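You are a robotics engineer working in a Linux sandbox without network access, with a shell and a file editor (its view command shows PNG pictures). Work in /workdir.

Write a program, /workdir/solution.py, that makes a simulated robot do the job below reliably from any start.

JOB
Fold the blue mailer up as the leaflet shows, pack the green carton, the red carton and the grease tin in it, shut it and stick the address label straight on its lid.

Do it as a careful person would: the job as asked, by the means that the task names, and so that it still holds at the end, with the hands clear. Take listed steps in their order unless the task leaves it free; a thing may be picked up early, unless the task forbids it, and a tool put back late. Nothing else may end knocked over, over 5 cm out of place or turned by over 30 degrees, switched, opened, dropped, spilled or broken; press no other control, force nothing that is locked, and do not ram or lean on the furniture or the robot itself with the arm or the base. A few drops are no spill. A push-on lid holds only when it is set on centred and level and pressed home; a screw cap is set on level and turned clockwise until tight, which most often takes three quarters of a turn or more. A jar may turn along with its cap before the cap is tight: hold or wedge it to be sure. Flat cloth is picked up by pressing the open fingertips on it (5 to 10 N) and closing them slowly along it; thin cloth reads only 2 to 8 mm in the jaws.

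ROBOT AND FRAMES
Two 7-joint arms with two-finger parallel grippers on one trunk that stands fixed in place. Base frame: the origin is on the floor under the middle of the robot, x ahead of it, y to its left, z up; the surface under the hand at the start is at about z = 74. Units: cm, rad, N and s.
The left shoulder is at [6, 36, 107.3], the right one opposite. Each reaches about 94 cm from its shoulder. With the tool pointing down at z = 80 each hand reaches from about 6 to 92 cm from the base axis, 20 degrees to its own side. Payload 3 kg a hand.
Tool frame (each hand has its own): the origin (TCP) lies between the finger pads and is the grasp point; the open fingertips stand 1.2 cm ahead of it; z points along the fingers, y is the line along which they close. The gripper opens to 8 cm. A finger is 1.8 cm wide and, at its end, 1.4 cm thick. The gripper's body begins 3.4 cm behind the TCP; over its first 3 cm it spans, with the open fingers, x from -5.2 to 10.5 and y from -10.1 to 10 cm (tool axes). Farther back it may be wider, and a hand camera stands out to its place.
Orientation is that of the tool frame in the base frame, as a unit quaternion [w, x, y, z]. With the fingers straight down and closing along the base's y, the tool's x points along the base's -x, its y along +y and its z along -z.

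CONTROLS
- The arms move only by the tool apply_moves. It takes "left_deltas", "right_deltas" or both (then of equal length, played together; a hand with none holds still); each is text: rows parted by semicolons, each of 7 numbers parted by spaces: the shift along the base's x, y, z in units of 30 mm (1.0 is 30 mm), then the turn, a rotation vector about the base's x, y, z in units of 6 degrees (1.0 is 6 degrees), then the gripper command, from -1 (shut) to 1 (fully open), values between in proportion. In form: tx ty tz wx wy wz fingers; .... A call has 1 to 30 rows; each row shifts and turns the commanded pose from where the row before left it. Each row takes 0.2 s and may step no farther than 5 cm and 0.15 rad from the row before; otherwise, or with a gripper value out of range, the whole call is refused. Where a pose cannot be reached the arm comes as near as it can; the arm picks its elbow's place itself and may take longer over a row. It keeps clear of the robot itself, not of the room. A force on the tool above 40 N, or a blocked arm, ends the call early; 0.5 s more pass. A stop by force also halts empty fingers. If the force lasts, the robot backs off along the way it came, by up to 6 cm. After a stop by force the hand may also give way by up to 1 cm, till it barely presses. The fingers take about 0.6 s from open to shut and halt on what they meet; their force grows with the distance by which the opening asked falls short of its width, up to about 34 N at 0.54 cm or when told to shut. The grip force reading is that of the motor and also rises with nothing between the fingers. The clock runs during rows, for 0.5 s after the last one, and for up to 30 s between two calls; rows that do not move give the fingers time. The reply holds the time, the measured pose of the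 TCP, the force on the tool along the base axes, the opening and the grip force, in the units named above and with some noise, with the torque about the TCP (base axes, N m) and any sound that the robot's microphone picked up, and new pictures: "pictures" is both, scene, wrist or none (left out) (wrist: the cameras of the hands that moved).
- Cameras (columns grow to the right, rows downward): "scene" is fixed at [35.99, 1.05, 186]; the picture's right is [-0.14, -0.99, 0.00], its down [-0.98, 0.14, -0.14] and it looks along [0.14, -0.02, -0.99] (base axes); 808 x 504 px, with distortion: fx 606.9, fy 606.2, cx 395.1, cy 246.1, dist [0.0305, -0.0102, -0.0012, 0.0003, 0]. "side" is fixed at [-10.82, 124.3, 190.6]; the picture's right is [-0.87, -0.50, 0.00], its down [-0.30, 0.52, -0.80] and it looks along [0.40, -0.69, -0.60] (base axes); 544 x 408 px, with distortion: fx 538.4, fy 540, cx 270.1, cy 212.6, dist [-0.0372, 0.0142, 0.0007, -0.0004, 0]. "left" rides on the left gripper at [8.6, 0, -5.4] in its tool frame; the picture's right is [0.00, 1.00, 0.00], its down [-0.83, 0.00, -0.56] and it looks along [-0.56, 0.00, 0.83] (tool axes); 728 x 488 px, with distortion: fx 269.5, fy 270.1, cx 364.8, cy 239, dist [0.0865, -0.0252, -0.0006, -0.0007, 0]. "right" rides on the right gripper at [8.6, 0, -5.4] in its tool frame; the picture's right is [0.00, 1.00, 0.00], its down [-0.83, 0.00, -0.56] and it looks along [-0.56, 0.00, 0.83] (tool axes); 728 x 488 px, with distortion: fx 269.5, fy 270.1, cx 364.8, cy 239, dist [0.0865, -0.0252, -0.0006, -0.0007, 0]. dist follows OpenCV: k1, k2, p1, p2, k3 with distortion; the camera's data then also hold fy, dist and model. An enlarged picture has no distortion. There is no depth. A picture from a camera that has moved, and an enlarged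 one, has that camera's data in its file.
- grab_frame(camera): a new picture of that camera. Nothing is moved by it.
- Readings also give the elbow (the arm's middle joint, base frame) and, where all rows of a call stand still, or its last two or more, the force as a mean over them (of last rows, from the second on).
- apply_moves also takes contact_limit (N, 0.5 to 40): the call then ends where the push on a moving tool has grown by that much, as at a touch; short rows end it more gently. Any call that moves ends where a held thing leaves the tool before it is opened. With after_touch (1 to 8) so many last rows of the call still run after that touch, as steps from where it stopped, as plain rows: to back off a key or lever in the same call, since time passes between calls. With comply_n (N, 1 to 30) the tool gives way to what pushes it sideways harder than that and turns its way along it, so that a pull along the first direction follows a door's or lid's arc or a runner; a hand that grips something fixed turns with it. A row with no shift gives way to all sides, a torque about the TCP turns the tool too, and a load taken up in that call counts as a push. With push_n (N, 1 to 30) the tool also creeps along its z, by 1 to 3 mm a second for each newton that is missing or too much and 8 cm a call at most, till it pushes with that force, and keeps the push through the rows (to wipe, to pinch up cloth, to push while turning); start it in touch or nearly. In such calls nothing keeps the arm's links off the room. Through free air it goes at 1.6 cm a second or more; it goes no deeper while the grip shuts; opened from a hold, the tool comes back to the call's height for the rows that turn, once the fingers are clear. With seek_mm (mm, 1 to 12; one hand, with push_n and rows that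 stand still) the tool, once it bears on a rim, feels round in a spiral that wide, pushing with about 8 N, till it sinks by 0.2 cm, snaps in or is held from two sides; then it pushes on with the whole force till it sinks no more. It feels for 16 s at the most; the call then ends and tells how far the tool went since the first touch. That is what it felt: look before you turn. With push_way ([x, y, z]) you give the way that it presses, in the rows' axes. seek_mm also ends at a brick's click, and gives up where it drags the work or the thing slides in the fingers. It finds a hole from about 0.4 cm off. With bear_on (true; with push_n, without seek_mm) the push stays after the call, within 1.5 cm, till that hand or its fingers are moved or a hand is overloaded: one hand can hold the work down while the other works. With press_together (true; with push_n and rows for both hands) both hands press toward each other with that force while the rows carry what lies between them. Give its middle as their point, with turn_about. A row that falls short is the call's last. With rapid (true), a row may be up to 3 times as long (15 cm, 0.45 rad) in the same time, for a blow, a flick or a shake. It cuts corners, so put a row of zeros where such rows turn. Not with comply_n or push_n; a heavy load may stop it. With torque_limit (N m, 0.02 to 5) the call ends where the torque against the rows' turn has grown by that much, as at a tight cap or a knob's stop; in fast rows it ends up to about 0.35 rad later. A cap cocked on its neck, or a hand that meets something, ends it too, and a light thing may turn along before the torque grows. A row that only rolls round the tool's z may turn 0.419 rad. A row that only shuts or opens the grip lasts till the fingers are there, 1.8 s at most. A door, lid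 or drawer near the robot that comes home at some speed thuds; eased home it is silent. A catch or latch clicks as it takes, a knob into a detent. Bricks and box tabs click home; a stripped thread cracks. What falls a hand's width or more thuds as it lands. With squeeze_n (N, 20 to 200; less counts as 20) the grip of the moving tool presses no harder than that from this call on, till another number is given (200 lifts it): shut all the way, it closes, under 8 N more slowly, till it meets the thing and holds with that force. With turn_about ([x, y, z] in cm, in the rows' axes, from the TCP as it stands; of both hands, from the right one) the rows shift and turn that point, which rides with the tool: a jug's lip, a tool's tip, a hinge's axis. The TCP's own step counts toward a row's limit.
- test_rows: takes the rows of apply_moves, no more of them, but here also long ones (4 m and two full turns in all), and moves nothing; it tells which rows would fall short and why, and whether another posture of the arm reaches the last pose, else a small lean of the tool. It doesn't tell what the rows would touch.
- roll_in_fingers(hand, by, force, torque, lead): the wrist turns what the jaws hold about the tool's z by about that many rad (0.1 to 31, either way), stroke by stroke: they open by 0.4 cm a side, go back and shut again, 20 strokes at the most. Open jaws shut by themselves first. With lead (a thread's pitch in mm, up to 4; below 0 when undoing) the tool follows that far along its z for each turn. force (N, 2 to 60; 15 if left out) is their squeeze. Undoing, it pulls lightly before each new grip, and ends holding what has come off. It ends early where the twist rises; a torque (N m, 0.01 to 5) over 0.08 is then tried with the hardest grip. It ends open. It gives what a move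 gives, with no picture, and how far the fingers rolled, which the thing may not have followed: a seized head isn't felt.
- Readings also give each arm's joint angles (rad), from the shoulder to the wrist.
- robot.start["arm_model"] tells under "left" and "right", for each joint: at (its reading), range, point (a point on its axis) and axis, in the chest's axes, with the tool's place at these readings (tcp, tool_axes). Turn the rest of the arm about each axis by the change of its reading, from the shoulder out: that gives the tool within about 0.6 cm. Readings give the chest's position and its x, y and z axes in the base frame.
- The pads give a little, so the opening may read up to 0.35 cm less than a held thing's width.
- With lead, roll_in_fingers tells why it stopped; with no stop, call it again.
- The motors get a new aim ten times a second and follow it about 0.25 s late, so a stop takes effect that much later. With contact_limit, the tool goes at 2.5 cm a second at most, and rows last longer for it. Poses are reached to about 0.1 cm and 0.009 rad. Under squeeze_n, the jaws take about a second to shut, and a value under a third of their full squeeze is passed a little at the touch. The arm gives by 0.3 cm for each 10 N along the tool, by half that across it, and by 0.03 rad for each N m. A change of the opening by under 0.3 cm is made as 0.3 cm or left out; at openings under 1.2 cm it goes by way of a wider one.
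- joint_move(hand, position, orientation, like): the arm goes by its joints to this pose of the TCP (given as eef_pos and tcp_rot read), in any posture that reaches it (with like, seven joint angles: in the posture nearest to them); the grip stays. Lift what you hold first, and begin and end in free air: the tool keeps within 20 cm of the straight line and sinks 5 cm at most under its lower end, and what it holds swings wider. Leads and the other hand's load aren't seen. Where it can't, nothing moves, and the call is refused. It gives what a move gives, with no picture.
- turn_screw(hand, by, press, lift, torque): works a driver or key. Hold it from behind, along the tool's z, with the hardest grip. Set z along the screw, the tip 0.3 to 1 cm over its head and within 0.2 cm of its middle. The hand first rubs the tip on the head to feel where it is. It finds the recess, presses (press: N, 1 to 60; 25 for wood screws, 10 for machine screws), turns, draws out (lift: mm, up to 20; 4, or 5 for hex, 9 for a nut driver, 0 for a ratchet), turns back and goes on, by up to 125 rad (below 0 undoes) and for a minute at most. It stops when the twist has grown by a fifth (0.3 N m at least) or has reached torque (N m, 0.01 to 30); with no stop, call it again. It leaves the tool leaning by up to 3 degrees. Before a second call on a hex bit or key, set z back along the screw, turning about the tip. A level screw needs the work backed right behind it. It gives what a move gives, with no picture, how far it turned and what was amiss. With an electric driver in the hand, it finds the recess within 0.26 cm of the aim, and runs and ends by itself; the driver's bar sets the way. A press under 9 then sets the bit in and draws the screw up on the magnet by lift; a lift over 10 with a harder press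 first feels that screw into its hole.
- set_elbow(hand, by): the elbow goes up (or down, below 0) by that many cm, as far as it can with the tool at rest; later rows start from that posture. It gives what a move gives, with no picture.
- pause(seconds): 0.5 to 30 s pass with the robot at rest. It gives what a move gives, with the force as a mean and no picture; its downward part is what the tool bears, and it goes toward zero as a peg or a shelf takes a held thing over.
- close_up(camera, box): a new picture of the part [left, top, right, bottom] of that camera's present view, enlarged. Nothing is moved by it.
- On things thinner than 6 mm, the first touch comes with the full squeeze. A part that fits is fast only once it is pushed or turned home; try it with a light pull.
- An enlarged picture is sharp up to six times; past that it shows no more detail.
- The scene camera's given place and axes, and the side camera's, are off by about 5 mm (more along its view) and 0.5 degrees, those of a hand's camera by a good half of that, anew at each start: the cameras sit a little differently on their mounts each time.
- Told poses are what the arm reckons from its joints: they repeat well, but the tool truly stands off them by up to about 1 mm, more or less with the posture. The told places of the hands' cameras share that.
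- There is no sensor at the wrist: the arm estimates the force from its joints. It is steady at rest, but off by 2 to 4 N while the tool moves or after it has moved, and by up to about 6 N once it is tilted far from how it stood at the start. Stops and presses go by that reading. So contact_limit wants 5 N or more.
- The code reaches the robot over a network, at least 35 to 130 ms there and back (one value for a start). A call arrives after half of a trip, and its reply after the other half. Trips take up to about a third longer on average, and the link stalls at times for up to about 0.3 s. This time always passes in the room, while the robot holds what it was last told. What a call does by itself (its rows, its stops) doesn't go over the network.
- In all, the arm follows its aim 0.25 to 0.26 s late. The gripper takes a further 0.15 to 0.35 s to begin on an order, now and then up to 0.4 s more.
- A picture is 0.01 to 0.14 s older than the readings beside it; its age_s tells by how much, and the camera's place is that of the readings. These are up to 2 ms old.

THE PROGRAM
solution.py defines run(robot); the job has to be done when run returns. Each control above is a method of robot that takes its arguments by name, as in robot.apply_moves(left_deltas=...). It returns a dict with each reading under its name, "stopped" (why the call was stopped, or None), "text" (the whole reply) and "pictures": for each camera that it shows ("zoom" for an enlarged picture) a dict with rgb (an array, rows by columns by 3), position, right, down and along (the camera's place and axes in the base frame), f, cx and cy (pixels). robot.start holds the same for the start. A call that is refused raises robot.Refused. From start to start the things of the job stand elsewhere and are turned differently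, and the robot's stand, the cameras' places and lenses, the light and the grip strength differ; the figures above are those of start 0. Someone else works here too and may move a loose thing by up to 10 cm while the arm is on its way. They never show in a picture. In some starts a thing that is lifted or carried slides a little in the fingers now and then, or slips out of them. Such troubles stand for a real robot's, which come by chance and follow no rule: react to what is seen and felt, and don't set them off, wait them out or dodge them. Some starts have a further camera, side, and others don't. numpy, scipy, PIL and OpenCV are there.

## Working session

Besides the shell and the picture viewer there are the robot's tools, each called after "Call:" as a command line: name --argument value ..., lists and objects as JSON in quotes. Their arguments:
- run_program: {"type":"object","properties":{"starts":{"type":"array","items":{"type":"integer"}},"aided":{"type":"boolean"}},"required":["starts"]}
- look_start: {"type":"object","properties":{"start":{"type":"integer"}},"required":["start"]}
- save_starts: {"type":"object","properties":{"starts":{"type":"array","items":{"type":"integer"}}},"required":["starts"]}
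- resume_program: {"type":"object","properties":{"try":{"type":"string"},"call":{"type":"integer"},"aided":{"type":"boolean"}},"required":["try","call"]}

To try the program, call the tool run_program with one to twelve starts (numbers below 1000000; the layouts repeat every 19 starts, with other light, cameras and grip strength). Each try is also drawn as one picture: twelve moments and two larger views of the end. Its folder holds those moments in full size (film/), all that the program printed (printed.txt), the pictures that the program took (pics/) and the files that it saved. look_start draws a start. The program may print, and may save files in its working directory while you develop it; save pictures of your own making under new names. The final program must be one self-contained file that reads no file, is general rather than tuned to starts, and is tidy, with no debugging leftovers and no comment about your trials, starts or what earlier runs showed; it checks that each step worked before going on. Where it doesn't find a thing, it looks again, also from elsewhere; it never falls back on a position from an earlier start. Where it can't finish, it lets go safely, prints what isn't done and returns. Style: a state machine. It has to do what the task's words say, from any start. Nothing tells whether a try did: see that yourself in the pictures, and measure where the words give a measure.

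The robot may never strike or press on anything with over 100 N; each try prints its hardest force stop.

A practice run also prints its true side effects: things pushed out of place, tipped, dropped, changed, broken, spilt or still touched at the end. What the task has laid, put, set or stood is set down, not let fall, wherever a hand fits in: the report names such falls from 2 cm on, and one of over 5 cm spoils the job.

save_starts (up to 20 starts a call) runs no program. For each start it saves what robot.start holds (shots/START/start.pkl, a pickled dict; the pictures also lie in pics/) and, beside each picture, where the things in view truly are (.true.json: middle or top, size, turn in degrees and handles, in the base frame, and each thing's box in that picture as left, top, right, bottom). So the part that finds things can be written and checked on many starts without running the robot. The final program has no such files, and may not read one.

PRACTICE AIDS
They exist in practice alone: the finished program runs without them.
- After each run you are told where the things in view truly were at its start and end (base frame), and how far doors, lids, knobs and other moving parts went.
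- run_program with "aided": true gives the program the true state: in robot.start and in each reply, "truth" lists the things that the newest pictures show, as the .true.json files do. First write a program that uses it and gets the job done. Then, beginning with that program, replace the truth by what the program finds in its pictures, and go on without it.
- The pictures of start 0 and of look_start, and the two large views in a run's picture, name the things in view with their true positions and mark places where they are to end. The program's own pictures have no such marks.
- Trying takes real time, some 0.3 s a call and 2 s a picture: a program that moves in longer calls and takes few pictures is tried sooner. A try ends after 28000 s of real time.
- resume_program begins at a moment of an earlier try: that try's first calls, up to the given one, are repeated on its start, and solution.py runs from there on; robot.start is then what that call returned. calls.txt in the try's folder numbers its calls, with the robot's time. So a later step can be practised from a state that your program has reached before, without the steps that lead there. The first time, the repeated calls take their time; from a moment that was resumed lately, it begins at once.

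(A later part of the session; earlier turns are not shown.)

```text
truly, at the end (base frame, cm): blue mailer middle [55.8, 0.1, 74.1], turned -90.0 degrees; green carton middle [56.6, -2.7, 75.1], turned 179.0 degrees; blue mailer inside top [56.2, 0.1, 74.3], turned -90.0 degrees; red carton middle [56.7, 3.2, 75.1], turned -179.0 degrees; grease tin middle [55.5, 0.1, 76.7], turned -101.0 degrees; address label middle [56.2, -1.8, 81.0], turned -91.0 degrees; label feeder middle [52.9, -28.7, 77.7], turned -67.0 degrees; order board middle [66.6, 42.5, 74.4], turned 79.0 degrees; teal swim shirt middle [73.7, -52.9, 77.2], its own corners (two of the hem, then the upper outer ends) [[81.6, -52.5, 74.1], [74.4, -53.3, 74.1], [68.8, -43.1, 74.1], [79.2, -60.6, 74.1]], the middle of its top edge [65.3, -50.7, 74.5], 21% lying open; blue mailer left wall top middle [55.9, 9.7, 81.1], turned to 78.6 degrees (shut 90.0, open 0.0); blue mailer right wall top middle [55.8, -9.4, 81.1], turned to 89.9 degrees (shut 90.0, open 0.0); orange towel middle [69.8, 61.0, 75.9], its own corners [[66.8, 56.2, 74.3], [61.2, 64.6, 74.3], [64.7, 65.9, 78.0], [82.1, 52.5, 74.3]], 36% lying open; blue mailer left outer wall middle [55.9, 10.0, 77.6], turned to 89.7 degrees (shut 90.0, open 0.0); blue mailer right outer wall middle [55.8, -9.7, 77.6], turned to 89.6 degrees (shut 90.0, open 0.0); blue mailer left back ear middle [58.9, 9.6, 77.4], turned to 89.5 degrees (shut 90.0, open 0.0); blue mailer left inner wall middle [55.9, 9.3, 77.8], turned to 100.7 degrees (shut 90.0, open 0.0)
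truly, parts that move: blue mailer right wall top turns from 90 (shut) to 0 (open) degrees: 0 at the start, 0 to 98.1 on the way, 89.9 at the end; blue mailer right inner wall turns from 90 (shut) to 0 (open) degrees: 0 at the start, 0 to 108.5 on the way, 89.5 at the end; blue mailer right outer wall turns from 90 (shut) to 0 (open) degrees: -0 at the start, -0 to 90.4 on the way, 89.6 at the end; blue mailer right back ear turns from 90 (shut) to 0 (open) degrees: 0 at the start, -1.2 to 143.5 on the way, 89.5 at the end; blue mailer right front ear turns from 90 (shut) to 0 (open) degrees: -0 at the start, -27.1 to 135 on the way, 89.5 at the end; blue mailer left inner wall turns from 90 (shut) to 0 (open) degrees: 0 at the start, 0 to 112.2 on the way, 100.7 at the end; blue mailer right lid wing turns from 90 (shut) to 0 (open) degrees: 0 at the start, 0 to 158.9 on the way, 92.3 at the end; blue mailer left wall top turns from 90 (shut) to 0 (open) degrees: 0 at the start, -0.6 to 83.7 on the way, 78.6 at the end
pick: the green carton is not seen

start 103: the program ran to its end; ended at 740 s after 395 calls; force stops 0; side effects: none; picture: runs/145_start103/film.png
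truly, at the start (base frame, cm): blue mailer middle [56.4, 8.1, 74.1], turned -94.0 degrees; green carton middle [58.7, 38.4, 75.6], turned -177.0 degrees; blue mailer inside top [56.8, 8.0, 74.3], turned -94.0 degrees; red carton middle [58.3, 46.2, 75.6], turned -177.0 degrees; grease tin middle [57.9, 53.8, 75.6], turned -177.0 degrees; address label middle [64.0, -29.9, 81.5], turned -85.0 degrees; order board middle [58.3, 46.4, 74.4], turned -177.0 degrees; blue mailer left inner wall middle [58.0, 28.8, 74.1], turned to 0.0 degrees (shut 90.0, open 0.0); blue mailer left wall top middle [57.7, 25.1, 74.1], turned to 0.0 degrees (shut 90.0, open 0.0); blue mailer left front ear middle [48.4, 20.7, 74.1], turned to -0.0 degrees (shut 90.0, open 0.0); blue mailer right outer wall middle [55.5, -5.2, 74.1], turned to -0.0 degrees (shut 90.0, open 0.0); blue mailer left outer wall middle [57.4, 21.3, 74.1], turned to -0.0 degrees (shut 90.0, open 0.0); blue mailer right front ear middle [46.6, -3.2, 74.1], turned to -0.0 degrees (shut 90.0, open 0.0); blue mailer right wall top middle [55.2, -9.0, 74.1], turned to 0.0 degrees (shut 90.0, open 0.0); blue mailer right inner wall middle [54.9, -12.7, 74.1], turned to 0.0 degrees (shut 90.0, open 0.0); blue mailer front wall middle [47.4, 8.7, 74.1], turned to 0.0 degrees (shut 90.0, open 0.0)
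truly, at the end (base frame, cm): blue mailer middle [56.6, -0.1, 74.1], turned -91.0 degrees; green carton middle [57.3, -3.2, 75.1], turned 180.0 degrees; blue mailer inside top [57.0, -0.1, 74.3], turned -91.0 degrees; red carton middle [57.2, 2.6, 75.1], turned 180.0 degrees; grease tin middle [56.4, -0.3, 76.7], turned 2.0 degrees; address label middle [56.9, -2.2, 81.0], turned -90.0 degrees; label feeder middle [68.2, -29.5, 77.7], turned -85.0 degrees; order board middle [58.3, 46.4, 74.4], turned -177.0 degrees; blue mailer right wall top middle [56.5, -9.7, 81.1], turned to 82.6 degrees (shut 90.0, open 0.0); blue mailer left wall top middle [56.7, 9.4, 81.1], turned to 82.5 degrees (shut 90.0, open 0.0); teal swim shirt middle [78.7, -52.9, 77.2], its own corners (two of the hem, then the upper outer ends) [[86.6, -52.5, 74.1], [79.4, -53.3, 74.1], [73.8, -43.1, 74.1], [84.2, -60.6, 74.1]], the middle of its top edge [70.3, -50.7, 74.5], 21% lying open; blue mailer right outer wall middle [56.5, -10.0, 77.6], turned to 89.6 degrees (shut 90.0, open 0.0); blue mailer left outer wall middle [56.7, 9.7, 77.6], turned to 89.6 degrees (shut 90.0, open 0.0); blue mailer right back ear middle [59.6, -9.7, 77.4], turned to 89.5 degrees (shut 90.0, open 0.0); blue mailer right lid wing middle [56.7, -8.7, 78.3], turned to 92.1 degrees (shut 90.0, open 0.0); blue mailer right inner wall middle [56.5, -9.3, 77.7], turned to 96.8 degrees (shut 90.0, open 0.0)
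truly, parts that move: blue mailer left inner wall turns from 90 (shut) to 0 (open) degrees: 0 at the start, 0 to 109.2 on the way, 96.8 at the end; blue mailer left wall top turns from 90 (shut) to 0 (open) degrees: 0 at the start, -0.5 to 97.7 on the way, 82.5 at the end; blue mailer left front ear turns from 90 (shut) to 0 (open) degrees: -0 at the start, -20.6 to 132.8 on the way, 89.5 at the end; blue mailer right outer wall turns from 90 (shut) to 0 (open) degrees: -0 at the start, -0 to 90.4 on the way, 89.6 at the end; blue mailer left outer wall turns from 90 (shut) to 0 (open) degrees: -0 at the start, -0 to 90.4 on the way, 89.6 at the end; blue mailer right front ear turns from 90 (shut) to 0 (open) degrees: -0 at the start, -20.6 to 133.4 on the way, 89.5 at the end; blue mailer right wall top turns from 90 (shut) to 0 (open) degrees: 0 at the start, 0 to 97.7 on the way, 82.6 at the end; blue mailer right inner wall turns from 90 (shut) to 0 (open) degrees: 0 at the start, 0 to 107.5 on the way, 96.8 at the end

start 104: the program ran to its end; ended at 747 s after 410 calls; force stops 0; side effects: none; picture: runs/145_start104/film.png
truly, at the start (base frame, cm): blue mailer middle [46.0, 3.1, 74.1], turned -100.0 degrees; green carton middle [55.3, 35.2, 75.6], turned -85.0 degrees; blue mailer inside top [46.4, 3.0, 74.3], turned -100.0 degrees; red carton middle [47.5, 34.5, 75.6], turned -85.0 degrees; grease tin middle [39.9, 33.9, 75.6], turned -85.0 degrees; address label middle [47.0, -31.1, 81.5], turned -101.0 degrees; blue mailer right lid wing middle [61.9, -11.1, 74.1], turned to 0.0 degrees (shut 90.0, open 0.0); order board middle [47.3, 34.5, 74.4], turned -85.0 degrees; blue mailer tuck flap middle [72.2, -1.4, 74.1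], turned to -0.0 degrees (shut 90.0, open 0.0); blue mailer lid middle [63.8, 0.0, 74.1], turned to -0.0 degrees (shut 90.0, open 0.0); blue mailer right back ear middle [52.8, -10.3, 74.1], turned to 0.0 degrees (shut 90.0, open 0.0); mailer leaflet middle [92.3, -5.6, 87.3], turned -101.0 degrees; blue mailer back wall middle [55.0, 1.5, 74.1], turned to -0.0 degrees (shut 90.0, open 0.0); blue mailer left inner wall middle [49.5, 23.6, 74.1], turned to 0.0 degrees (shut 90.0, open 0.0); label feeder middle [51.2, -31.9, 77.7], turned -101.0 degrees; orange towel middle [64.8, 56.0, 75.9], its own corners [[61.8, 51.2, 74.3], [56.2, 59.6, 74.3], [59.7, 60.9, 78.0], [77.1, 47.5, 74.3]], 36% lying open
truly, at the end (base frame, cm): blue mailer middle [57.0, 0.4, 74.1], turned -91.0 degrees; green carton middle [57.9, -2.5, 75.1], turned -2.0 degrees; red carton middle [57.8, 3.5, 75.1], turned -2.0 degrees; grease tin middle [57.0, 0.5, 76.7], turned 93.0 degrees; address label middle [57.3, -1.6, 81.0], turned -90.0 degrees; label feeder middle [51.2, -31.9, 77.7], turned -101.0 degrees; order board middle [47.3, 34.5, 74.4], turned -85.0 degrees; orange towel middle [64.8, 56.0, 75.9], its own corners [[61.8, 51.2, 74.3], [56.2, 59.6, 74.3], [59.7, 60.9, 78.0], [77.1, 47.5, 74.3]], 36% lying open; teal swim shirt middle [68.7, -57.9, 77.2], its own corners (two of the hem, then the upper outer ends) [[76.6, -57.5, 74.1], [69.4, -58.3, 74.1], [63.8, -48.1, 74.1], [74.2, -65.6, 74.1]], the middle of its top edge [60.3, -55.7, 74.5], 21% lying open; blue mailer left wall top middle [57.2, 9.9, 81.1], turned to 82.3 degrees (shut 90.0, open 0.0); blue mailer right wall top middle [56.9, -9.1, 81.1], turned to 80.9 degrees (shut 90.0, open 0.0); blue mailer left outer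 wall middle [57.2, 10.2, 77.6], turned to 89.6 degrees (shut 90.0, open 0.0); blue mailer left inner wall middle [57.2, 9.5, 77.7], turned to 97.1 degrees (shut 90.0, open 0.0); blue mailer left lid wing middle [57.3, 9.0, 78.3], turned to 92.4 degrees (shut 90.0, open 0.0); blue mailer left back ear middle [60.2, 9.8, 77.4], turned to 89.5 degrees (shut 90.0, open 0.0); blue mailer left front ear middle [54.0, 9.9, 77.5], turned to 89.5 degrees (shut 90.0, open 0.0)
truly, parts that move: blue mailer right lid wing turns from 90 (shut) to 0 (open) degrees: 0 at the start, 0 to 159.4 on the way, 93.3 at the end; blue mailer tuck flap turns from 90 (shut) to 0 (open) degrees: -0 at the start, -0.1 to 119.1 on the way, 88.1 at the end; blue mailer lid turns from 90 (shut) to 0 (open) degrees: -0 at the start, -2.3 to 91.5 on the way, 91.5 at the end; blue mailer right back ear turns from 90 (shut) to 0 (open) degrees: 0 at the start, -1.2 to 143.8 on the way, 89.5 at the end; blue mailer back wall turns from 90 (shut) to 0 (open) degrees: -0 at the start, -0 to 91.1 on the way, 90.9 at the end; blue mailer left inner wall turns from 90 (shut) to 0 (open) degrees: 0 at the start, 0 to 108.8 on the way, 97.1 at the end; blue mailer left wall top turns from 90 (shut) to 0 (open) degrees: 0 at the start, -0.5 to 97.8 on the way, 82.3 at the end; blue mailer left outer wall turns from 90 (shut) to 0 (open) degrees: -0 at the start, -0.2 to 90.4 on the way, 89.6 at the end
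place: the red carton has slipped out of the left hand

start 105: the program ran to its end; ended at 734 s after 392 calls; force stops 0; side effects: none; picture: runs/145_start105/film.png
truly, at the start (base frame, cm): blue mailer middle [56.6, -2.1, 74.1], turned -100.0 degrees; green carton middle [65.3, 30.2, 75.6], turned -90.0 degrees; blue mailer inside top [57.0, -2.2, 74.3], turned -100.0 degrees; red carton middle [57.5, 30.2, 75.6], turned -90.0 degrees; grease tin middle [49.9, 30.3, 75.6], turned -90.0 degrees; address label middle [54.8, -37.3, 81.5], turned -99.0 degrees; blue mailer right back ear middle [63.3, -15.5, 74.1], turned to 0.0 degrees (shut 90.0, open 0.0); blue mailer right lid wing middle [72.4, -16.3, 74.1], turned to 0.0 degrees (shut 90.0, open 0.0); order board middle [57.3, 30.2, 74.4], turned -90.0 degrees; blue mailer right outer wall middle [54.3, -15.2, 74.1], turned to -0.0 degrees (shut 90.0, open 0.0); blue mailer back wall middle [65.5, -3.7, 74.1], turned to -0.0 degrees (shut 90.0, open 0.0); blue mailer right wall top middle [53.6, -18.9, 74.1], turned to 0.0 degrees (shut 90.0, open 0.0); blue mailer lid middle [74.3, -5.2, 74.1], turned to -0.0 degrees (shut 90.0, open 0.0); blue mailer right inner wall middle [52.9, -22.6, 74.1], turned to 0.0 degrees (shut 90.0, open 0.0); blue mailer left inner wall middle [60.2, 18.4, 74.1], turned to 0.0 degrees (shut 90.0, open 0.0); label feeder middle [59.1, -38.0, 77.7], turned -99.0 degrees
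truly, at the end (base frame, cm): blue mailer middle [57.3, 0.1, 74.1], turned -89.0 degrees; green carton middle [57.8, -2.9, 75.1], turned 1.0 degrees; blue mailer inside top [57.7, 0.1, 74.3], turned -89.0 degrees; red carton middle [57.8, 3.0, 75.1], turned 1.0 degrees; grease tin middle [57.1, 0.1, 76.7], turned 90.0 degrees; address label middle [57.4, -1.9, 81.0], turned -88.0 degrees; label feeder middle [59.1, -38.0, 77.7], turned -99.0 degrees; order board middle [57.3, 30.2, 74.4], turned -90.0 degrees; orange towel middle [74.8, 51.0, 75.9], its own corners [[71.8, 46.2, 74.3], [66.2, 54.6, 74.3], [69.7, 55.9, 78.0], [87.1, 42.5, 74.3]], 36% lying open; blue mailer left wall top middle [57.1, 9.6, 81.1], turned to 81.1 degrees (shut 90.0, open 0.0); blue mailer right wall top middle [57.5, -9.5, 81.1], turned to 80.6 degrees (shut 90.0, open 0.0); blue mailer left outer wall middle [57.1, 9.9, 77.6], turned to 89.7 degrees (shut 90.0, open 0.0); blue mailer right outer wall middle [57.5, -9.8, 77.6], turned to 89.7 degrees (shut 90.0, open 0.0); blue mailer left back ear middle [60.2, 9.6, 77.4], turned to 89.5 degrees (shut 90.0, open 0.0); blue mailer left inner wall middle [57.1, 9.2, 77.8], turned to 98.3 degrees (shut 90.0, open 0.0); blue mailer left lid wing middle [57.3, 8.6, 78.3], turned to 94.2 degrees (shut 90.0, open 0.0)
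truly, parts that move: blue mailer right back ear turns from 90 (shut) to 0 (open) degrees: 0 at the start, -1.2 to 144.4 on the way, 89.5 at the end; blue mailer right lid wing turns from 90 (shut) to 0 (open) degrees: 0 at the start, 0 to 158.5 on the way, 93 at the end; blue mailer right outer wall turns from 90 (shut) to 0 (open) degrees: -0 at the start, -0 to 90.3 on the way, 89.7 at the end; blue mailer back wall turns from 90 (shut) to 0 (open) degrees: -0 at the start, -0 to 91.1 on the way, 90.9 at the end; blue mailer right wall top turns from 90 (shut) to 0 (open) degrees: 0 at the start, 0 to 98.1 on the way, 80.6 at the end; blue mailer lid turns from 90 (shut) to 0 (open) degrees: -0 at the start, -2.2 to 91.5 on the way, 91.5 at the end; blue mailer right inner wall turns from 90 (shut) to 0 (open) degrees: 0 at the start, 0 to 105.7 on the way, 98.7 at the end; blue mailer left inner wall turns from 90 (shut) to 0 (open) degrees: 0 at the start, 0 to 108.6 on the way, 98.3 at the end

start 106: the program ran to its end; ended at 798 s after 404 calls; force stops 0; side effects: none; picture: runs/145_start106/film.png
truly, at the start (base frame, cm): blue mailer middle [38.0, 4.2, 74.1], turned -73.0 degrees; green carton middle [48.3, 34.0, 75.6], turned -94.0 degrees; blue mailer inside top [38.4, 4.3, 74.3], turned -73.0 degrees; red carton middle [40.5, 34.6, 75.6], turned -94.0 degrees; grease tin middle [32.9, 35.2, 75.6], turned -94.0 degrees; address label middle [47.3, -32.6, 81.5], turned -116.0 degrees; order board middle [40.3, 34.6, 74.4], turned -94.0 degrees; blue mailer right lid wing middle [58.6, -1.2, 74.1], turned to 0.0 degrees (shut 90.0, open 0.0); blue mailer right back ear middle [50.2, -4.6, 74.1], turned to 0.0 degrees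 (shut 90.0, open 0.0); blue mailer left lid wing middle [51.9, 20.3, 74.1], turned to 0.0 degrees (shut 90.0, open 0.0); blue mailer right inner wall middle [44.2, -15.7, 74.1], turned to 0.0 degrees (shut 90.0, open 0.0); blue mailer right wall top middle [43.1, -12.2, 74.1], turned to 0.0 degrees (shut 90.0, open 0.0); orange towel middle [59.8, 56.0, 75.9], its own corners [[56.8, 51.2, 74.3], [51.2, 59.6, 74.3], [54.7, 60.9, 78.0], [72.1, 47.5, 74.3]], 36% lying open; blue mailer right outer wall middle [42.0, -8.5, 74.1], turned to -0.0 degrees (shut 90.0, open 0.0); blue mailer left back ear middle [43.0, 18.3, 74.1], turned to 0.0 degrees (shut 90.0, open 0.0); blue mailer lid middle [55.3, 9.5, 74.1], turned to -0.0 degrees (shut 90.0, open 0.0)
truly, at the end (base frame, cm): blue mailer middle [56.6, 0.6, 74.1], turned -89.0 degrees; blue mailer inside top [57.0, 0.6, 74.3], turned -89.0 degrees; red carton middle [57.4, 3.5, 75.1], turned 1.0 degrees; grease tin middle [56.3, 0.5, 76.7], turned 87.0 degrees; address label middle [56.8, -1.3, 81.0], turned -88.0 degrees; label feeder middle [51.2, -34.5, 77.7], turned -116.0 degrees; orange towel middle [59.8, 56.0, 75.9], its own corners [[56.8, 51.2, 74.3], [51.2, 59.6, 74.3], [54.7, 60.9, 78.0], [72.1, 47.5, 74.3]], 36% lying open; teal swim shirt middle [63.7, -57.9, 77.2], its own corners (two of the hem, then the upper outer ends) [[71.6, -57.5, 74.1], [64.4, -58.3, 74.1], [58.8, -48.1, 74.1], [69.2, -65.6, 74.1]], the middle of its top edge [55.3, -55.7, 74.5], 21% lying open; order board middle [40.3, 34.6, 74.4], turned -94.0 degrees; blue mailer left wall top middle [56.5, 10.1, 81.1], turned to 82.3 degrees (shut 90.0, open 0.0); blue mailer right wall top middle [56.7, -9.0, 81.1], turned to 81.5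 degrees (shut 90.0, open 0.0); blue mailer left outer wall middle [56.5, 10.4, 77.6], turned to 89.6 degrees (shut 90.0, open 0.0); blue mailer left back ear middle [59.6, 10.1, 77.4], turned to 89.5 degrees (shut 90.0, open 0.0); blue mailer left inner wall middle [56.5, 9.7, 77.7], turned to 97.1 degrees (shut 90.0, open 0.0); blue mailer left lid wing middle [56.7, 9.1, 78.3], turned to 93.9 degrees (shut 90.0, open 0.0); blue mailer left front ear middle [53.4, 10.0, 77.5], turned to 89.5 degrees (shut 90.0, open 0.0)
truly, parts that move: blue mailer right lid wing turns from 90 (shut) to 0 (open) degrees: 0 at the start, 0 to 158.6 on the way, 90 at the end; blue mailer right back ear turns from 90 (shut) to 0 (open) degrees: 0 at the start, -1.2 to 143 on the way, 89.5 at the end; blue mailer left lid wing turns from 90 (shut) to 0 (open) degrees: 0 at the start, 0 to 159.5 on the way, 93.9 at the end; blue mailer right inner wall turns from 90 (shut) to 0 (open) degrees: 0 at the start, 0 to 108.4 on the way, 97.9 at the end; blue mailer right wall top turns from 90 (shut) to 0 (open) degrees: 0 at the start, 0 to 97.8 on the way, 81.5 at the end; blue mailer right outer wall turns from 90 (shut) to 0 (open) degrees: -0 at the start, -0 to 90.4 on the way, 89.7 at the end; blue mailer left back ear turns from 90 (shut) to 0 (open) degrees: 0 at the start, -2.9 to 143.4 on the way, 89.5 at the end; blue mailer lid turns from 90 (shut) to 0 (open) degrees: -0 at the start, -1.9 to 91.5 on the way, 91.5 at the end

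start 107: the program ran to its end; ended at 732 s after 371 calls; force stops 0; side effects: none; picture: runs/145_start107/film.png
truly, at the start (base frame, cm): blue mailer middle [55.1, -4.8, 74.1], turned -95.0 degrees; green carton middle [49.8, 25.7, 75.6], turned 96.0 degrees; blue mailer inside top [55.5, -4.8, 74.3], turned -95.0 degrees; red carton middle [57.5, 26.5, 75.6], turned 96.0 degrees; grease tin middle [65.1, 27.2, 75.6], turned 96.0 degrees; address label middle [56.4, -44.8, 81.5], turned -79.0 degrees; blue mailer right back ear middle [63.0, -17.5, 74.1], turned to 0.0 degrees (shut 90.0, open 0.0); blue mailer right lid wing middle [72.1, -17.5, 74.1], turned to 0.0 degrees (shut 90.0, open 0.0); blue mailer right outer wall middle [53.9, -18.0, 74.1], turned to -0.0 degrees (shut 90.0, open 0.0); blue mailer right wall top middle [53.6, -21.8, 74.1], turned to 0.0 degrees (shut 90.0, open 0.0); blue mailer right inner wall middle [53.3, -25.5, 74.1], turned to 0.0 degrees (shut 90.0, open 0.0); blue mailer back wall middle [64.2, -5.5, 74.1], turned to -0.0 degrees (shut 90.0, open 0.0); blue mailer lid middle [73.1, -6.3, 74.1], turned to -0.0 degrees (shut 90.0, open 0.0); blue mailer left inner wall middle [56.9, 16.0, 74.1], turned to 0.0 degrees (shut 90.0, open 0.0); order board middle [57.7, 26.5, 74.4], turned 96.0 degrees; blue mailer left front ear middle [47.2, 8.0, 74.1], turned to -0.0 degrees (shut 90.0, open 0.0)
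truly, at the end (base frame, cm): blue mailer middle [56.7, -3.4, 74.1], turned -91.0 degrees; green carton middle [57.3, -6.4, 75.1], turned 180.0 degrees; blue mailer inside top [57.1, -3.4, 74.3], turned -91.0 degrees; red carton middle [57.5, -0.2, 75.1], turned 179.0 degrees; grease tin middle [56.4, -3.3, 76.7], turned -85.0 degrees; address label middle [56.9, -5.2, 81.0], turned -91.0 degrees; label feeder middle [60.6, -43.9, 77.7], turned -79.0 degrees; order board middle [57.7, 26.5, 74.4], turned 96.0 degrees; blue mailer right wall top middle [56.6, -12.9, 81.1], turned to 82.1 degrees (shut 90.0, open 0.0); orange towel middle [74.7, 46.0, 75.9], its own corners [[71.8, 41.2, 74.3], [66.1, 49.6, 74.3], [69.7, 50.9, 78.0], [87.1, 37.6, 74.3]], 36% lying open; blue mailer right outer wall middle [56.5, -13.2, 77.6], turned to 89.7 degrees (shut 90.0, open 0.0); blue mailer right lid wing middle [56.7, -11.9, 78.3], turned to 93.7 degrees (shut 90.0, open 0.0); blue mailer right inner wall middle [56.6, -12.5, 77.7], turned to 97.2 degrees (shut 90.0, open 0.0); blue mailer right back ear middle [59.6, -12.9, 77.4], turned to 89.5 degrees (shut 90.0, open 0.0); blue mailer right front ear middle [53.4, -12.8, 77.5], turned to 89.5 degrees (shut 90.0, open 0.0); blue mailer left wall top middle [56.8, 6.2, 81.1], turned to 81.2 degrees (shut 90.0, open 0.0)
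truly, parts that move: blue mailer right back ear turns from 90 (shut) to 0 (open) degrees: 0 at the start, -1.2 to 145.9 on the way, 89.5 at the end; blue mailer right lid wing turns from 90 (shut) to 0 (open) degrees: 0 at the start, 0 to 160.5 on the way, 93.7 at the end; blue mailer right outer wall turns from 90 (shut) to 0 (open) degrees: -0 at the start, -0.6 to 90.4 on the way, 89.7 at the end; blue mailer right wall top turns from 90 (shut) to 0 (open) degrees: 0 at the start, 0 to 97.8 on the way, 82.1 at the end; blue mailer right inner wall turns from 90 (shut) to 0 (open) degrees: 0 at the start, -0.1 to 110 on the way, 97.2 at the end; blue mailer back wall turns from 90 (shut) to 0 (open) degrees: -0 at the start, -0 to 91.1 on the way, 90.9 at the end; blue mailer lid turns from 90 (shut) to 0 (open) degrees: -0 at the start, -1.8 to 91.5 on the way, 91.5 at the end; blue mailer left inner wall turns from 90 (shut) to 0 (open) degrees: 0 at the start, 0 to 114.7 on the way, 98.1 at the end

start 108: the program ran to its end; ended at 753 s after 388 calls; force stops 0; side effects: none; picture: runs/145_start108/film.png
truly, at the start (base frame, cm): blue mailer middle [52.3, -2.0, 74.1], turned -116.0 degrees; green carton middle [54.5, 28.7, 75.6], turned 83.0 degrees; blue mailer inside top [52.7, -2.2, 74.3], turned -116.0 degrees; red carton middle [62.3, 27.8, 75.6], turned 83.0 degrees; grease tin middle [69.8, 27.0, 75.6], turned 83.0 degrees; address label middle [54.0, -44.9, 81.5], turned -76.0 degrees; order board middle [62.5, 27.8, 74.4], turned 83.0 degrees; blue mailer left inner wall middle [61.3, 16.7, 74.1], turned to 0.0 degrees (shut 90.0, open 0.0); blue mailer left wall top middle [59.7, 13.4, 74.1], turned to 0.0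 degrees (shut 90.0, open 0.0); blue mailer right lid wing middle [63.7, -20.0, 74.1], turned to 0.0 degrees (shut 90.0, open 0.0); blue mailer left front ear middle [49.4, 12.7, 74.1], turned to -0.0 degrees (shut 90.0, open 0.0); blue mailer right back ear middle [55.2, -16.7, 74.1], turned to 0.0 degrees (shut 90.0, open 0.0); blue mailer left outer wall middle [58.1, 10.0, 74.1], turned to -0.0 degrees (shut 90.0, open 0.0); blue mailer lid middle [68.6, -9.9, 74.1], turned to -0.0 degrees (shut 90.0, open 0.0); blue mailer tuck flap middle [76.3, -13.6, 74.1], turned to -0.0 degrees (shut 90.0, open 0.0); blue mailer back wall middle [60.5, -6.0, 74.1], turned to -0.0 degrees (shut 90.0, open 0.0)
truly, at the end (base frame, cm): blue mailer middle [56.8, -0.9, 74.1], turned -91.0 degrees; green carton middle [57.5, -4.0, 75.1], turned 179.0 degrees; blue mailer inside top [57.2, -0.9, 74.3], turned -91.0 degrees; red carton middle [57.7, 2.0, 75.1], turned 178.0 degrees; grease tin middle [56.9, -1.0, 76.7], turned -97.0 degrees; address label middle [57.0, -3.0, 81.0], turned -90.0 degrees; label feeder middle [58.2, -43.9, 77.7], turned -76.0 degrees; order board middle [62.5, 27.8, 74.4], turned 83.0 degrees; orange towel middle [74.8, 46.0, 75.9], its own corners [[71.8, 41.2, 74.3], [66.2, 49.6, 74.3], [69.7, 50.9, 78.0], [87.1, 37.5, 74.3]], 36% lying open; blue mailer right wall top middle [56.7, -10.4, 81.0], turned to 92.5 degrees (shut 90.0, open 0.0); blue mailer left wall top middle [56.9, 8.6, 81.0], turned to 90.8 degrees (shut 90.0, open 0.0); blue mailer right outer wall middle [56.7, -10.8, 77.6], turned to 89.6 degrees (shut 90.0, open 0.0); blue mailer right back ear middle [59.8, -10.5, 77.4], turned to 89.5 degrees (shut 90.0, open 0.0); blue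 mailer right lid wing middle [56.9, -9.5, 78.3], turned to 92.5 degrees (shut 90.0, open 0.0); blue mailer right inner wall middle [56.7, -10.1, 77.6], turned to 86.9 degrees (shut 90.0, open 0.0); blue mailer right front ear middle [53.5, -10.4, 77.5], turned to 89.5 degrees (shut 90.0, open 0.0)
truly, parts that move: blue mailer left inner wall turns from 90 (shut) to 0 (open) degrees: 0 at the start, 0 to 106.7 on the way, 88.4 at the end; blue mailer left wall top turns from 90 (shut) to 0 (open) degrees: 0 at the start, -0.5 to 97.6 on the way, 90.8 at the end; blue mailer right lid wing turns from 90 (shut) to 0 (open) degrees: 0 at the start, 0 to 159.4 on the way, 92.5 at the end; blue mailer left front ear turns from 90 (shut) to 0 (open) degrees: -0 at the start, -26.4 to 132.5 on the way, 89.5 at the end; blue mailer right back ear turns from 90 (shut) to 0 (open) degrees: 0 at the start, -1.2 to 144.5 on the way, 89.5 at the end; blue mailer left outer wall turns from 90 (shut) to 0 (open) degrees: -0 at the start, -0 to 90.4 on the way, 89.6 at the end; blue mailer lid turns from 90 (shut) to 0 (open) degrees: -0 at the start, -2.2 to 91.5 on the way, 91.5 at the end; blue mailer tuck flap turns from 90 (shut) to 0 (open) degrees: -0 at the start, -0 to 119.1 on the way, 88.1 at the end
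```

```bash
cd /workdir; ls runs/145_start100 runs/145_start100/pics | head -80; cat runs/145_start100/printed.txt | head -30; cat dev/f/32_eyes.py
```

```text
runs/145_start100:
calls.txt
film
film.png
pics
printed.txt
solution.py

runs/145_start100/pics:
000_left.json
000_left.png
000_right.json
000_right.png
000_scene.json
000_scene.png
000_side.json
000_side.png
002_scene.json
002_scene.png
003_left.json
003_left.png
004_right.json
004_right.png
006_left.json
006_left.png
007_right.json
007_right.png
010_zoom.json
010_zoom.png
012_zoom.json
012_zoom.png
013_left.json
013_left.png
014_right.json
014_right.png
021_zoom.json
021_zoom.png
022_left.json
022_left.png
023_right.json
023_right.png
026_zoom.json
026_zoom.png
027_left.json
027_left.png
028_right.json
028_right.png
042_zoom.json
042_zoom.png
043_left.json
043_left.png
044_right.json
044_right.png
046_zoom.json
046_zoom.png
047_left.json
047_left.png
048_right.json
048_right.png
060_zoom.json
060_zoom.png
061_left.json
061_left.png
062_right.json
062_right.png
064_zoom.json
064_zoom.png
065_left.json
065_left.png
066_right.json
066_right.png
092_zoom.json
092_zoom.png
093_left.json
093_left.png
094_right.json
094_right.png
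096_zoom.json
096_zoom.png
097_left.json
pick: the green carton is not seen
pick: the green carton is not seen
pick: the green carton is not seen
pick: the green carton is not seen
pick: the green carton is not seen
pick: the green carton is not seen
pick: the green carton is not seen
pick: the green carton is not seen
pick: the green carton is not seen
pick: the green carton is not seen
pick: the green carton is not seen
pick: the green carton is not seen
pick: the green carton is not seen
pick: the green carton is not seen
pick: the green carton is not seen
Not done: pack the green carton, pack the red carton, pack the grease tin, shut the lid, stick the label
# ---------------------------------------------------------------- what the things look like

def blank_shape():
    names, creases = list(PANELS), []
    for index, panel in enumerate(PANELS.values()):
        if panel.parent:
            way = np.abs(panel.outward[::-1])
            ends = panel.outline[np.abs((panel.outline - panel.hinge) @ panel.outward) < 0.01] @ way
            creases.append((index, names.index(panel.parent), panel.hinge + way * ends.mean(), way, np.ptp(ends) / 2))
    return Shape(BLUE, [panel.outline for panel in PANELS.values()], CARD, creases)


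def mailer_placing(frame, folds):
    R, t = map(np.array, zip(*(placement(name, folds) for name in PANELS)))
    return frame.R @ R, frame.to_base(t)


def rectangle(half_u, v0, v1):
    return np.array([(-half_u, v0), (half_u, v0), (half_u, v1), (-half_u, v1)])


def turned(outline, yaw):
    return outline @ rot_z(yaw)[:2, :2].T


def stains(view, colour, points):
    """Where among the points the view has the colour, with the gaps that print leaves in it closed."""
    evidence = ramp(np.nan_to_num(view.plan(colour, points)), 0.5, 0.8)
    return cv2.morphologyEx(evidence, cv2.MORPH_CLOSE, np.ones((5, 5), np.uint8))


GOOD_HEIGHT = 1.6
REACHES = (1, 0.6, 0.35, 0.2, 0.15)


class Thing(namedtuple('Thing', 'top yaw height', defaults=(GOOD_HEIGHT,))):
    """The middle of its top, the way along that top, and its own height."""

    def stands(self):
        return self.height > 2 * GOOD_HEIGHT

    def spot(self):
        """Where its top would be if it lay flat."""
        return self.top - rise(self.height - GOOD_HEIGHT)


class Plain(Shape):
    """A thing that is told by its level top of one colour."""

    def __init__(self, colour, outline, yaws):
        super().__init__(colour, [outline], spacing=0.25)
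        self.yaws = yaws

    def find(self, views, points):
        """The thing, if the views show it clearly among the points, which lie at about the height of its top."""
        fits = []
        for view in views:
            (x, y, yaw), score = search(stains(view, self.colour, points), points,
                                        lambda yaw: [turned(self.rim[0], yaw)], self.yaws, 0.8)
            if score > 0.3:
                fits.append(fit(self, lambda x: (rot_z(x[3])[None], x[None, :3]), (x, y, points[0, 0, 2], yaw),
                                (1, 1, 0.7, 8), views, REACHES))
        best = max(filter(self.is_clear, fits), key=Fit.merit, default=None)
        return best and Thing(best.x[:3], best.x[3])

    def is_clear(self, result):
        return result.clearest > 0.55 * len(self.rim[0])


class Carton(Shape):
    """A carton that is coloured but for half of its printed face. It may rest on any of its faces."""

    HALF = vec(4, 2.5, 0.73)
    FACES = [rot_x(angle) for angle in (0, 90, 180, 270)] + [rot_z(90) @ rot_y(angle) for angle in (90, 270)]

    def __init__(self, colour):
        halves = np.abs(self.FACES) @ self.HALF
        self.R = np.transpose(self.FACES, (0, 2, 1))
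        self.t, self.heights = self.R[..., 2] * halves[:, 2:], 2 * halves[:, 2]
        super().__init__(colour, [rectangle(u, -v * (face > 0), v) for face, (u, v, _) in enumerate(halves)],
                         spacing=0.25)

    def placing(self, values, face):
        """With that face up, and its middle at the x, y and z of the values."""
        R = rot_z(values[3]) @ self.FACES[face]
        return R @ self.R, (self.t - self.t[face]) @ R.T + values[:3]

    def find(self, views, points):
        """The carton, if the views show it clearly among the points, which lie about as high as a flat one's top."""
        spots = [(view, spot) for view in views for spot in self.spots(view, points)]
        if not spots:
            return None
        starts = [(face, max((self.guess(*spot, face) for spot in spots), key=lambda x: self.likeness(x, face, views)))
                  for face in range(6)]
        face_up = starts[0][1]                                  # its white half may as well lie on the other side
        starts.append((0, face_up + (*turned(vec(0, self.HALF[1]), face_up[3]), 0, 180)))
        best, thing = 0.0, None
        for face, values in starts:
            result = fit(self, lambda x: self.placing(x, face), values, (1, 1, 0.5, 8), views, REACHES)
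            merit = result.merit() + 20 * self.likeness(result.x, face, views)
            if face == 0:
                merit += 50 + 200 * sum(self.legend(result.x, view) for view in views)
            if result.clearest > 45 and merit > best:
                best, thing = merit, Thing(result.x[:3], result.x[3], self.heights[face])
        return thing

    def spots(self, view, points):
        """The middles of the two largest stains that may be the carton."""
        _, _, stats, middles = cv2.connectedComponentsWithStats(np.uint8(stains(view, self.colour, points) > 0.5))
        areas = stats[:, cv2.CC_STAT_AREA] * CELL ** 2
        likely = [index for index in np.argsort(-areas) if 4 < areas[index] < 150]
        return [points[int(row), int(column)] for column, row in middles[likely[:2]]]

    def guess(self, view, spot, face):
        """The values that best explain the stain at that spot, with that face up."""
        def outlines_at(yaw):
            rims = self.outlines(self.placing(vec(*spot[:2], top, yaw), face), view.position)
            return [cast(rim, view.position, spot[2]) - spot[:2] for rim in (rims if face else rims[:1])]

        top, points = spot[2] - GOOD_HEIGHT + self.heights[face], around(spot, 12)
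        (x, y, yaw), _ = search(stains(view, self.colour, points), points, outlines_at, range(-180, 180, 10), 0.8)
        return vec(x, y, top, yaw)

    def legend(self, values, view):
        """How clearly (0 to 1) a view that is sharp enough shows the dark line of words on the white half."""
        def lightness(v):
            pixels = view.project(grid(-3.5, 2.45, v - 0.2, v + 0.25, 0, 0.1) @ rot_z(values[3]).T + values[:3])
            return np.log(sample(view.rgb, pixels).min(-1) + 8).mean(0).reshape(6, -1).mean(1)

        if view.cell_at(values[:3]) > 0.14:
            return 0.0
        return ramp(max(np.median(np.minimum(lightness(v - 0.8), lightness(v + 0.55)) - lightness(v))
                        for v in (-1.2, -1, -0.8)), 0.03, 0.1)

    def likeness(self, values, face, views):
        return sum(max(cover(self, self.placing(values, face), [view], 0.4), 0) for view in views)


class Tin:
    """The grease tin, told by a patch with white words that is bluer than the plain grey lid on all its sides.

    Upside down it is a plain grey disc.
    """

    PATCH = [(u0, u0 + width, -0.75, 0.75) for u0, width in ((-1.8, 0.9), (-0.9, 1.8), (0.9, 0.9))]
    BESIDE = [(u0, u0 + 1.5, v0, v0 + 0.8) for u0 in (-1.5, 0) for v0 in (-1.9, 1.1)]
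    BEYOND = [(u0, u0 + 0.4, -0.6, 0.6) for u0 in (-2.5, 2.1)]

    BOTTOM = Plain(GREY, np.array([turned(vec(2.5, 0), angle) for angle in range(0, 360, 30)]), yaws=[0])

    def find(self, views, points):
        best, thing = 0.17, None
        for view in views:
            pixels = view.project(points)
            tints = [sample(tint, pixels) for tint in view.tints]
            whole = cv2.erode(np.uint8(view.shows(pixels)), np.ones((int(5 / CELL),) * 2, np.uint8))
            for yaw in range(0, 180, 15):
                scores = self.likeness(*tints, yaw) * whole
                if scores.max() > best:
                    best, thing = scores.max(), Thing(points.reshape(-1, 3)[scores.argmax()], yaw)
        return thing or self.BOTTOM.find(views, points)

    def likeness(self, blue, green, light, yaw):
        def means(image, boxes):
            masks = [ramp(np.max([u0 - u, u - u1, v0 - v, v - v1], 0), CELL / 2, -CELL / 2) for u0, u1, v0, v1 in boxes]
            return np.array([cv2.filter2D(image, -1, mask / mask.sum()) for mask in masks])

        u, v = np.moveaxis(turned(grid(-3, 3 + CELL, -3, 3 + CELL, 0, CELL)[..., :2], -yaw), -1, 0)
        lid, whole = means(blue, self.BESIDE), [(-1.6, 1.6, -1.7, 1.7)]
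        contrast = means(blue, self.PATCH).min(0) - np.maximum(lid.max(0), means(blue, self.BEYOND).max(0))
        left, words, right = means(light, self.PATCH)
        faults = (np.ptp(lid, axis=0) - 0.15, -0.15 - lid.min(0), 2 * means(np.abs(green), whole)[0] - 0.2,
                  -0.8 - words, 0.08 + np.maximum(left, right) - words)
        return contrast - np.maximum(faults, 0).sum(0)


MAILER = blank_shape()
GOODS = {'green carton': Carton(GREEN), 'red carton': Carton(RED), 'grease tin': Tin()}
LABEL = Plain(WHITE, rectangle(3, -4, 4), yaws=range(-180, 0, 10))
BOARD = rectangle(6, -12.5, 12.5)
BOARD_TOP, FEEDER_TOP = 0.8, 7.5
```

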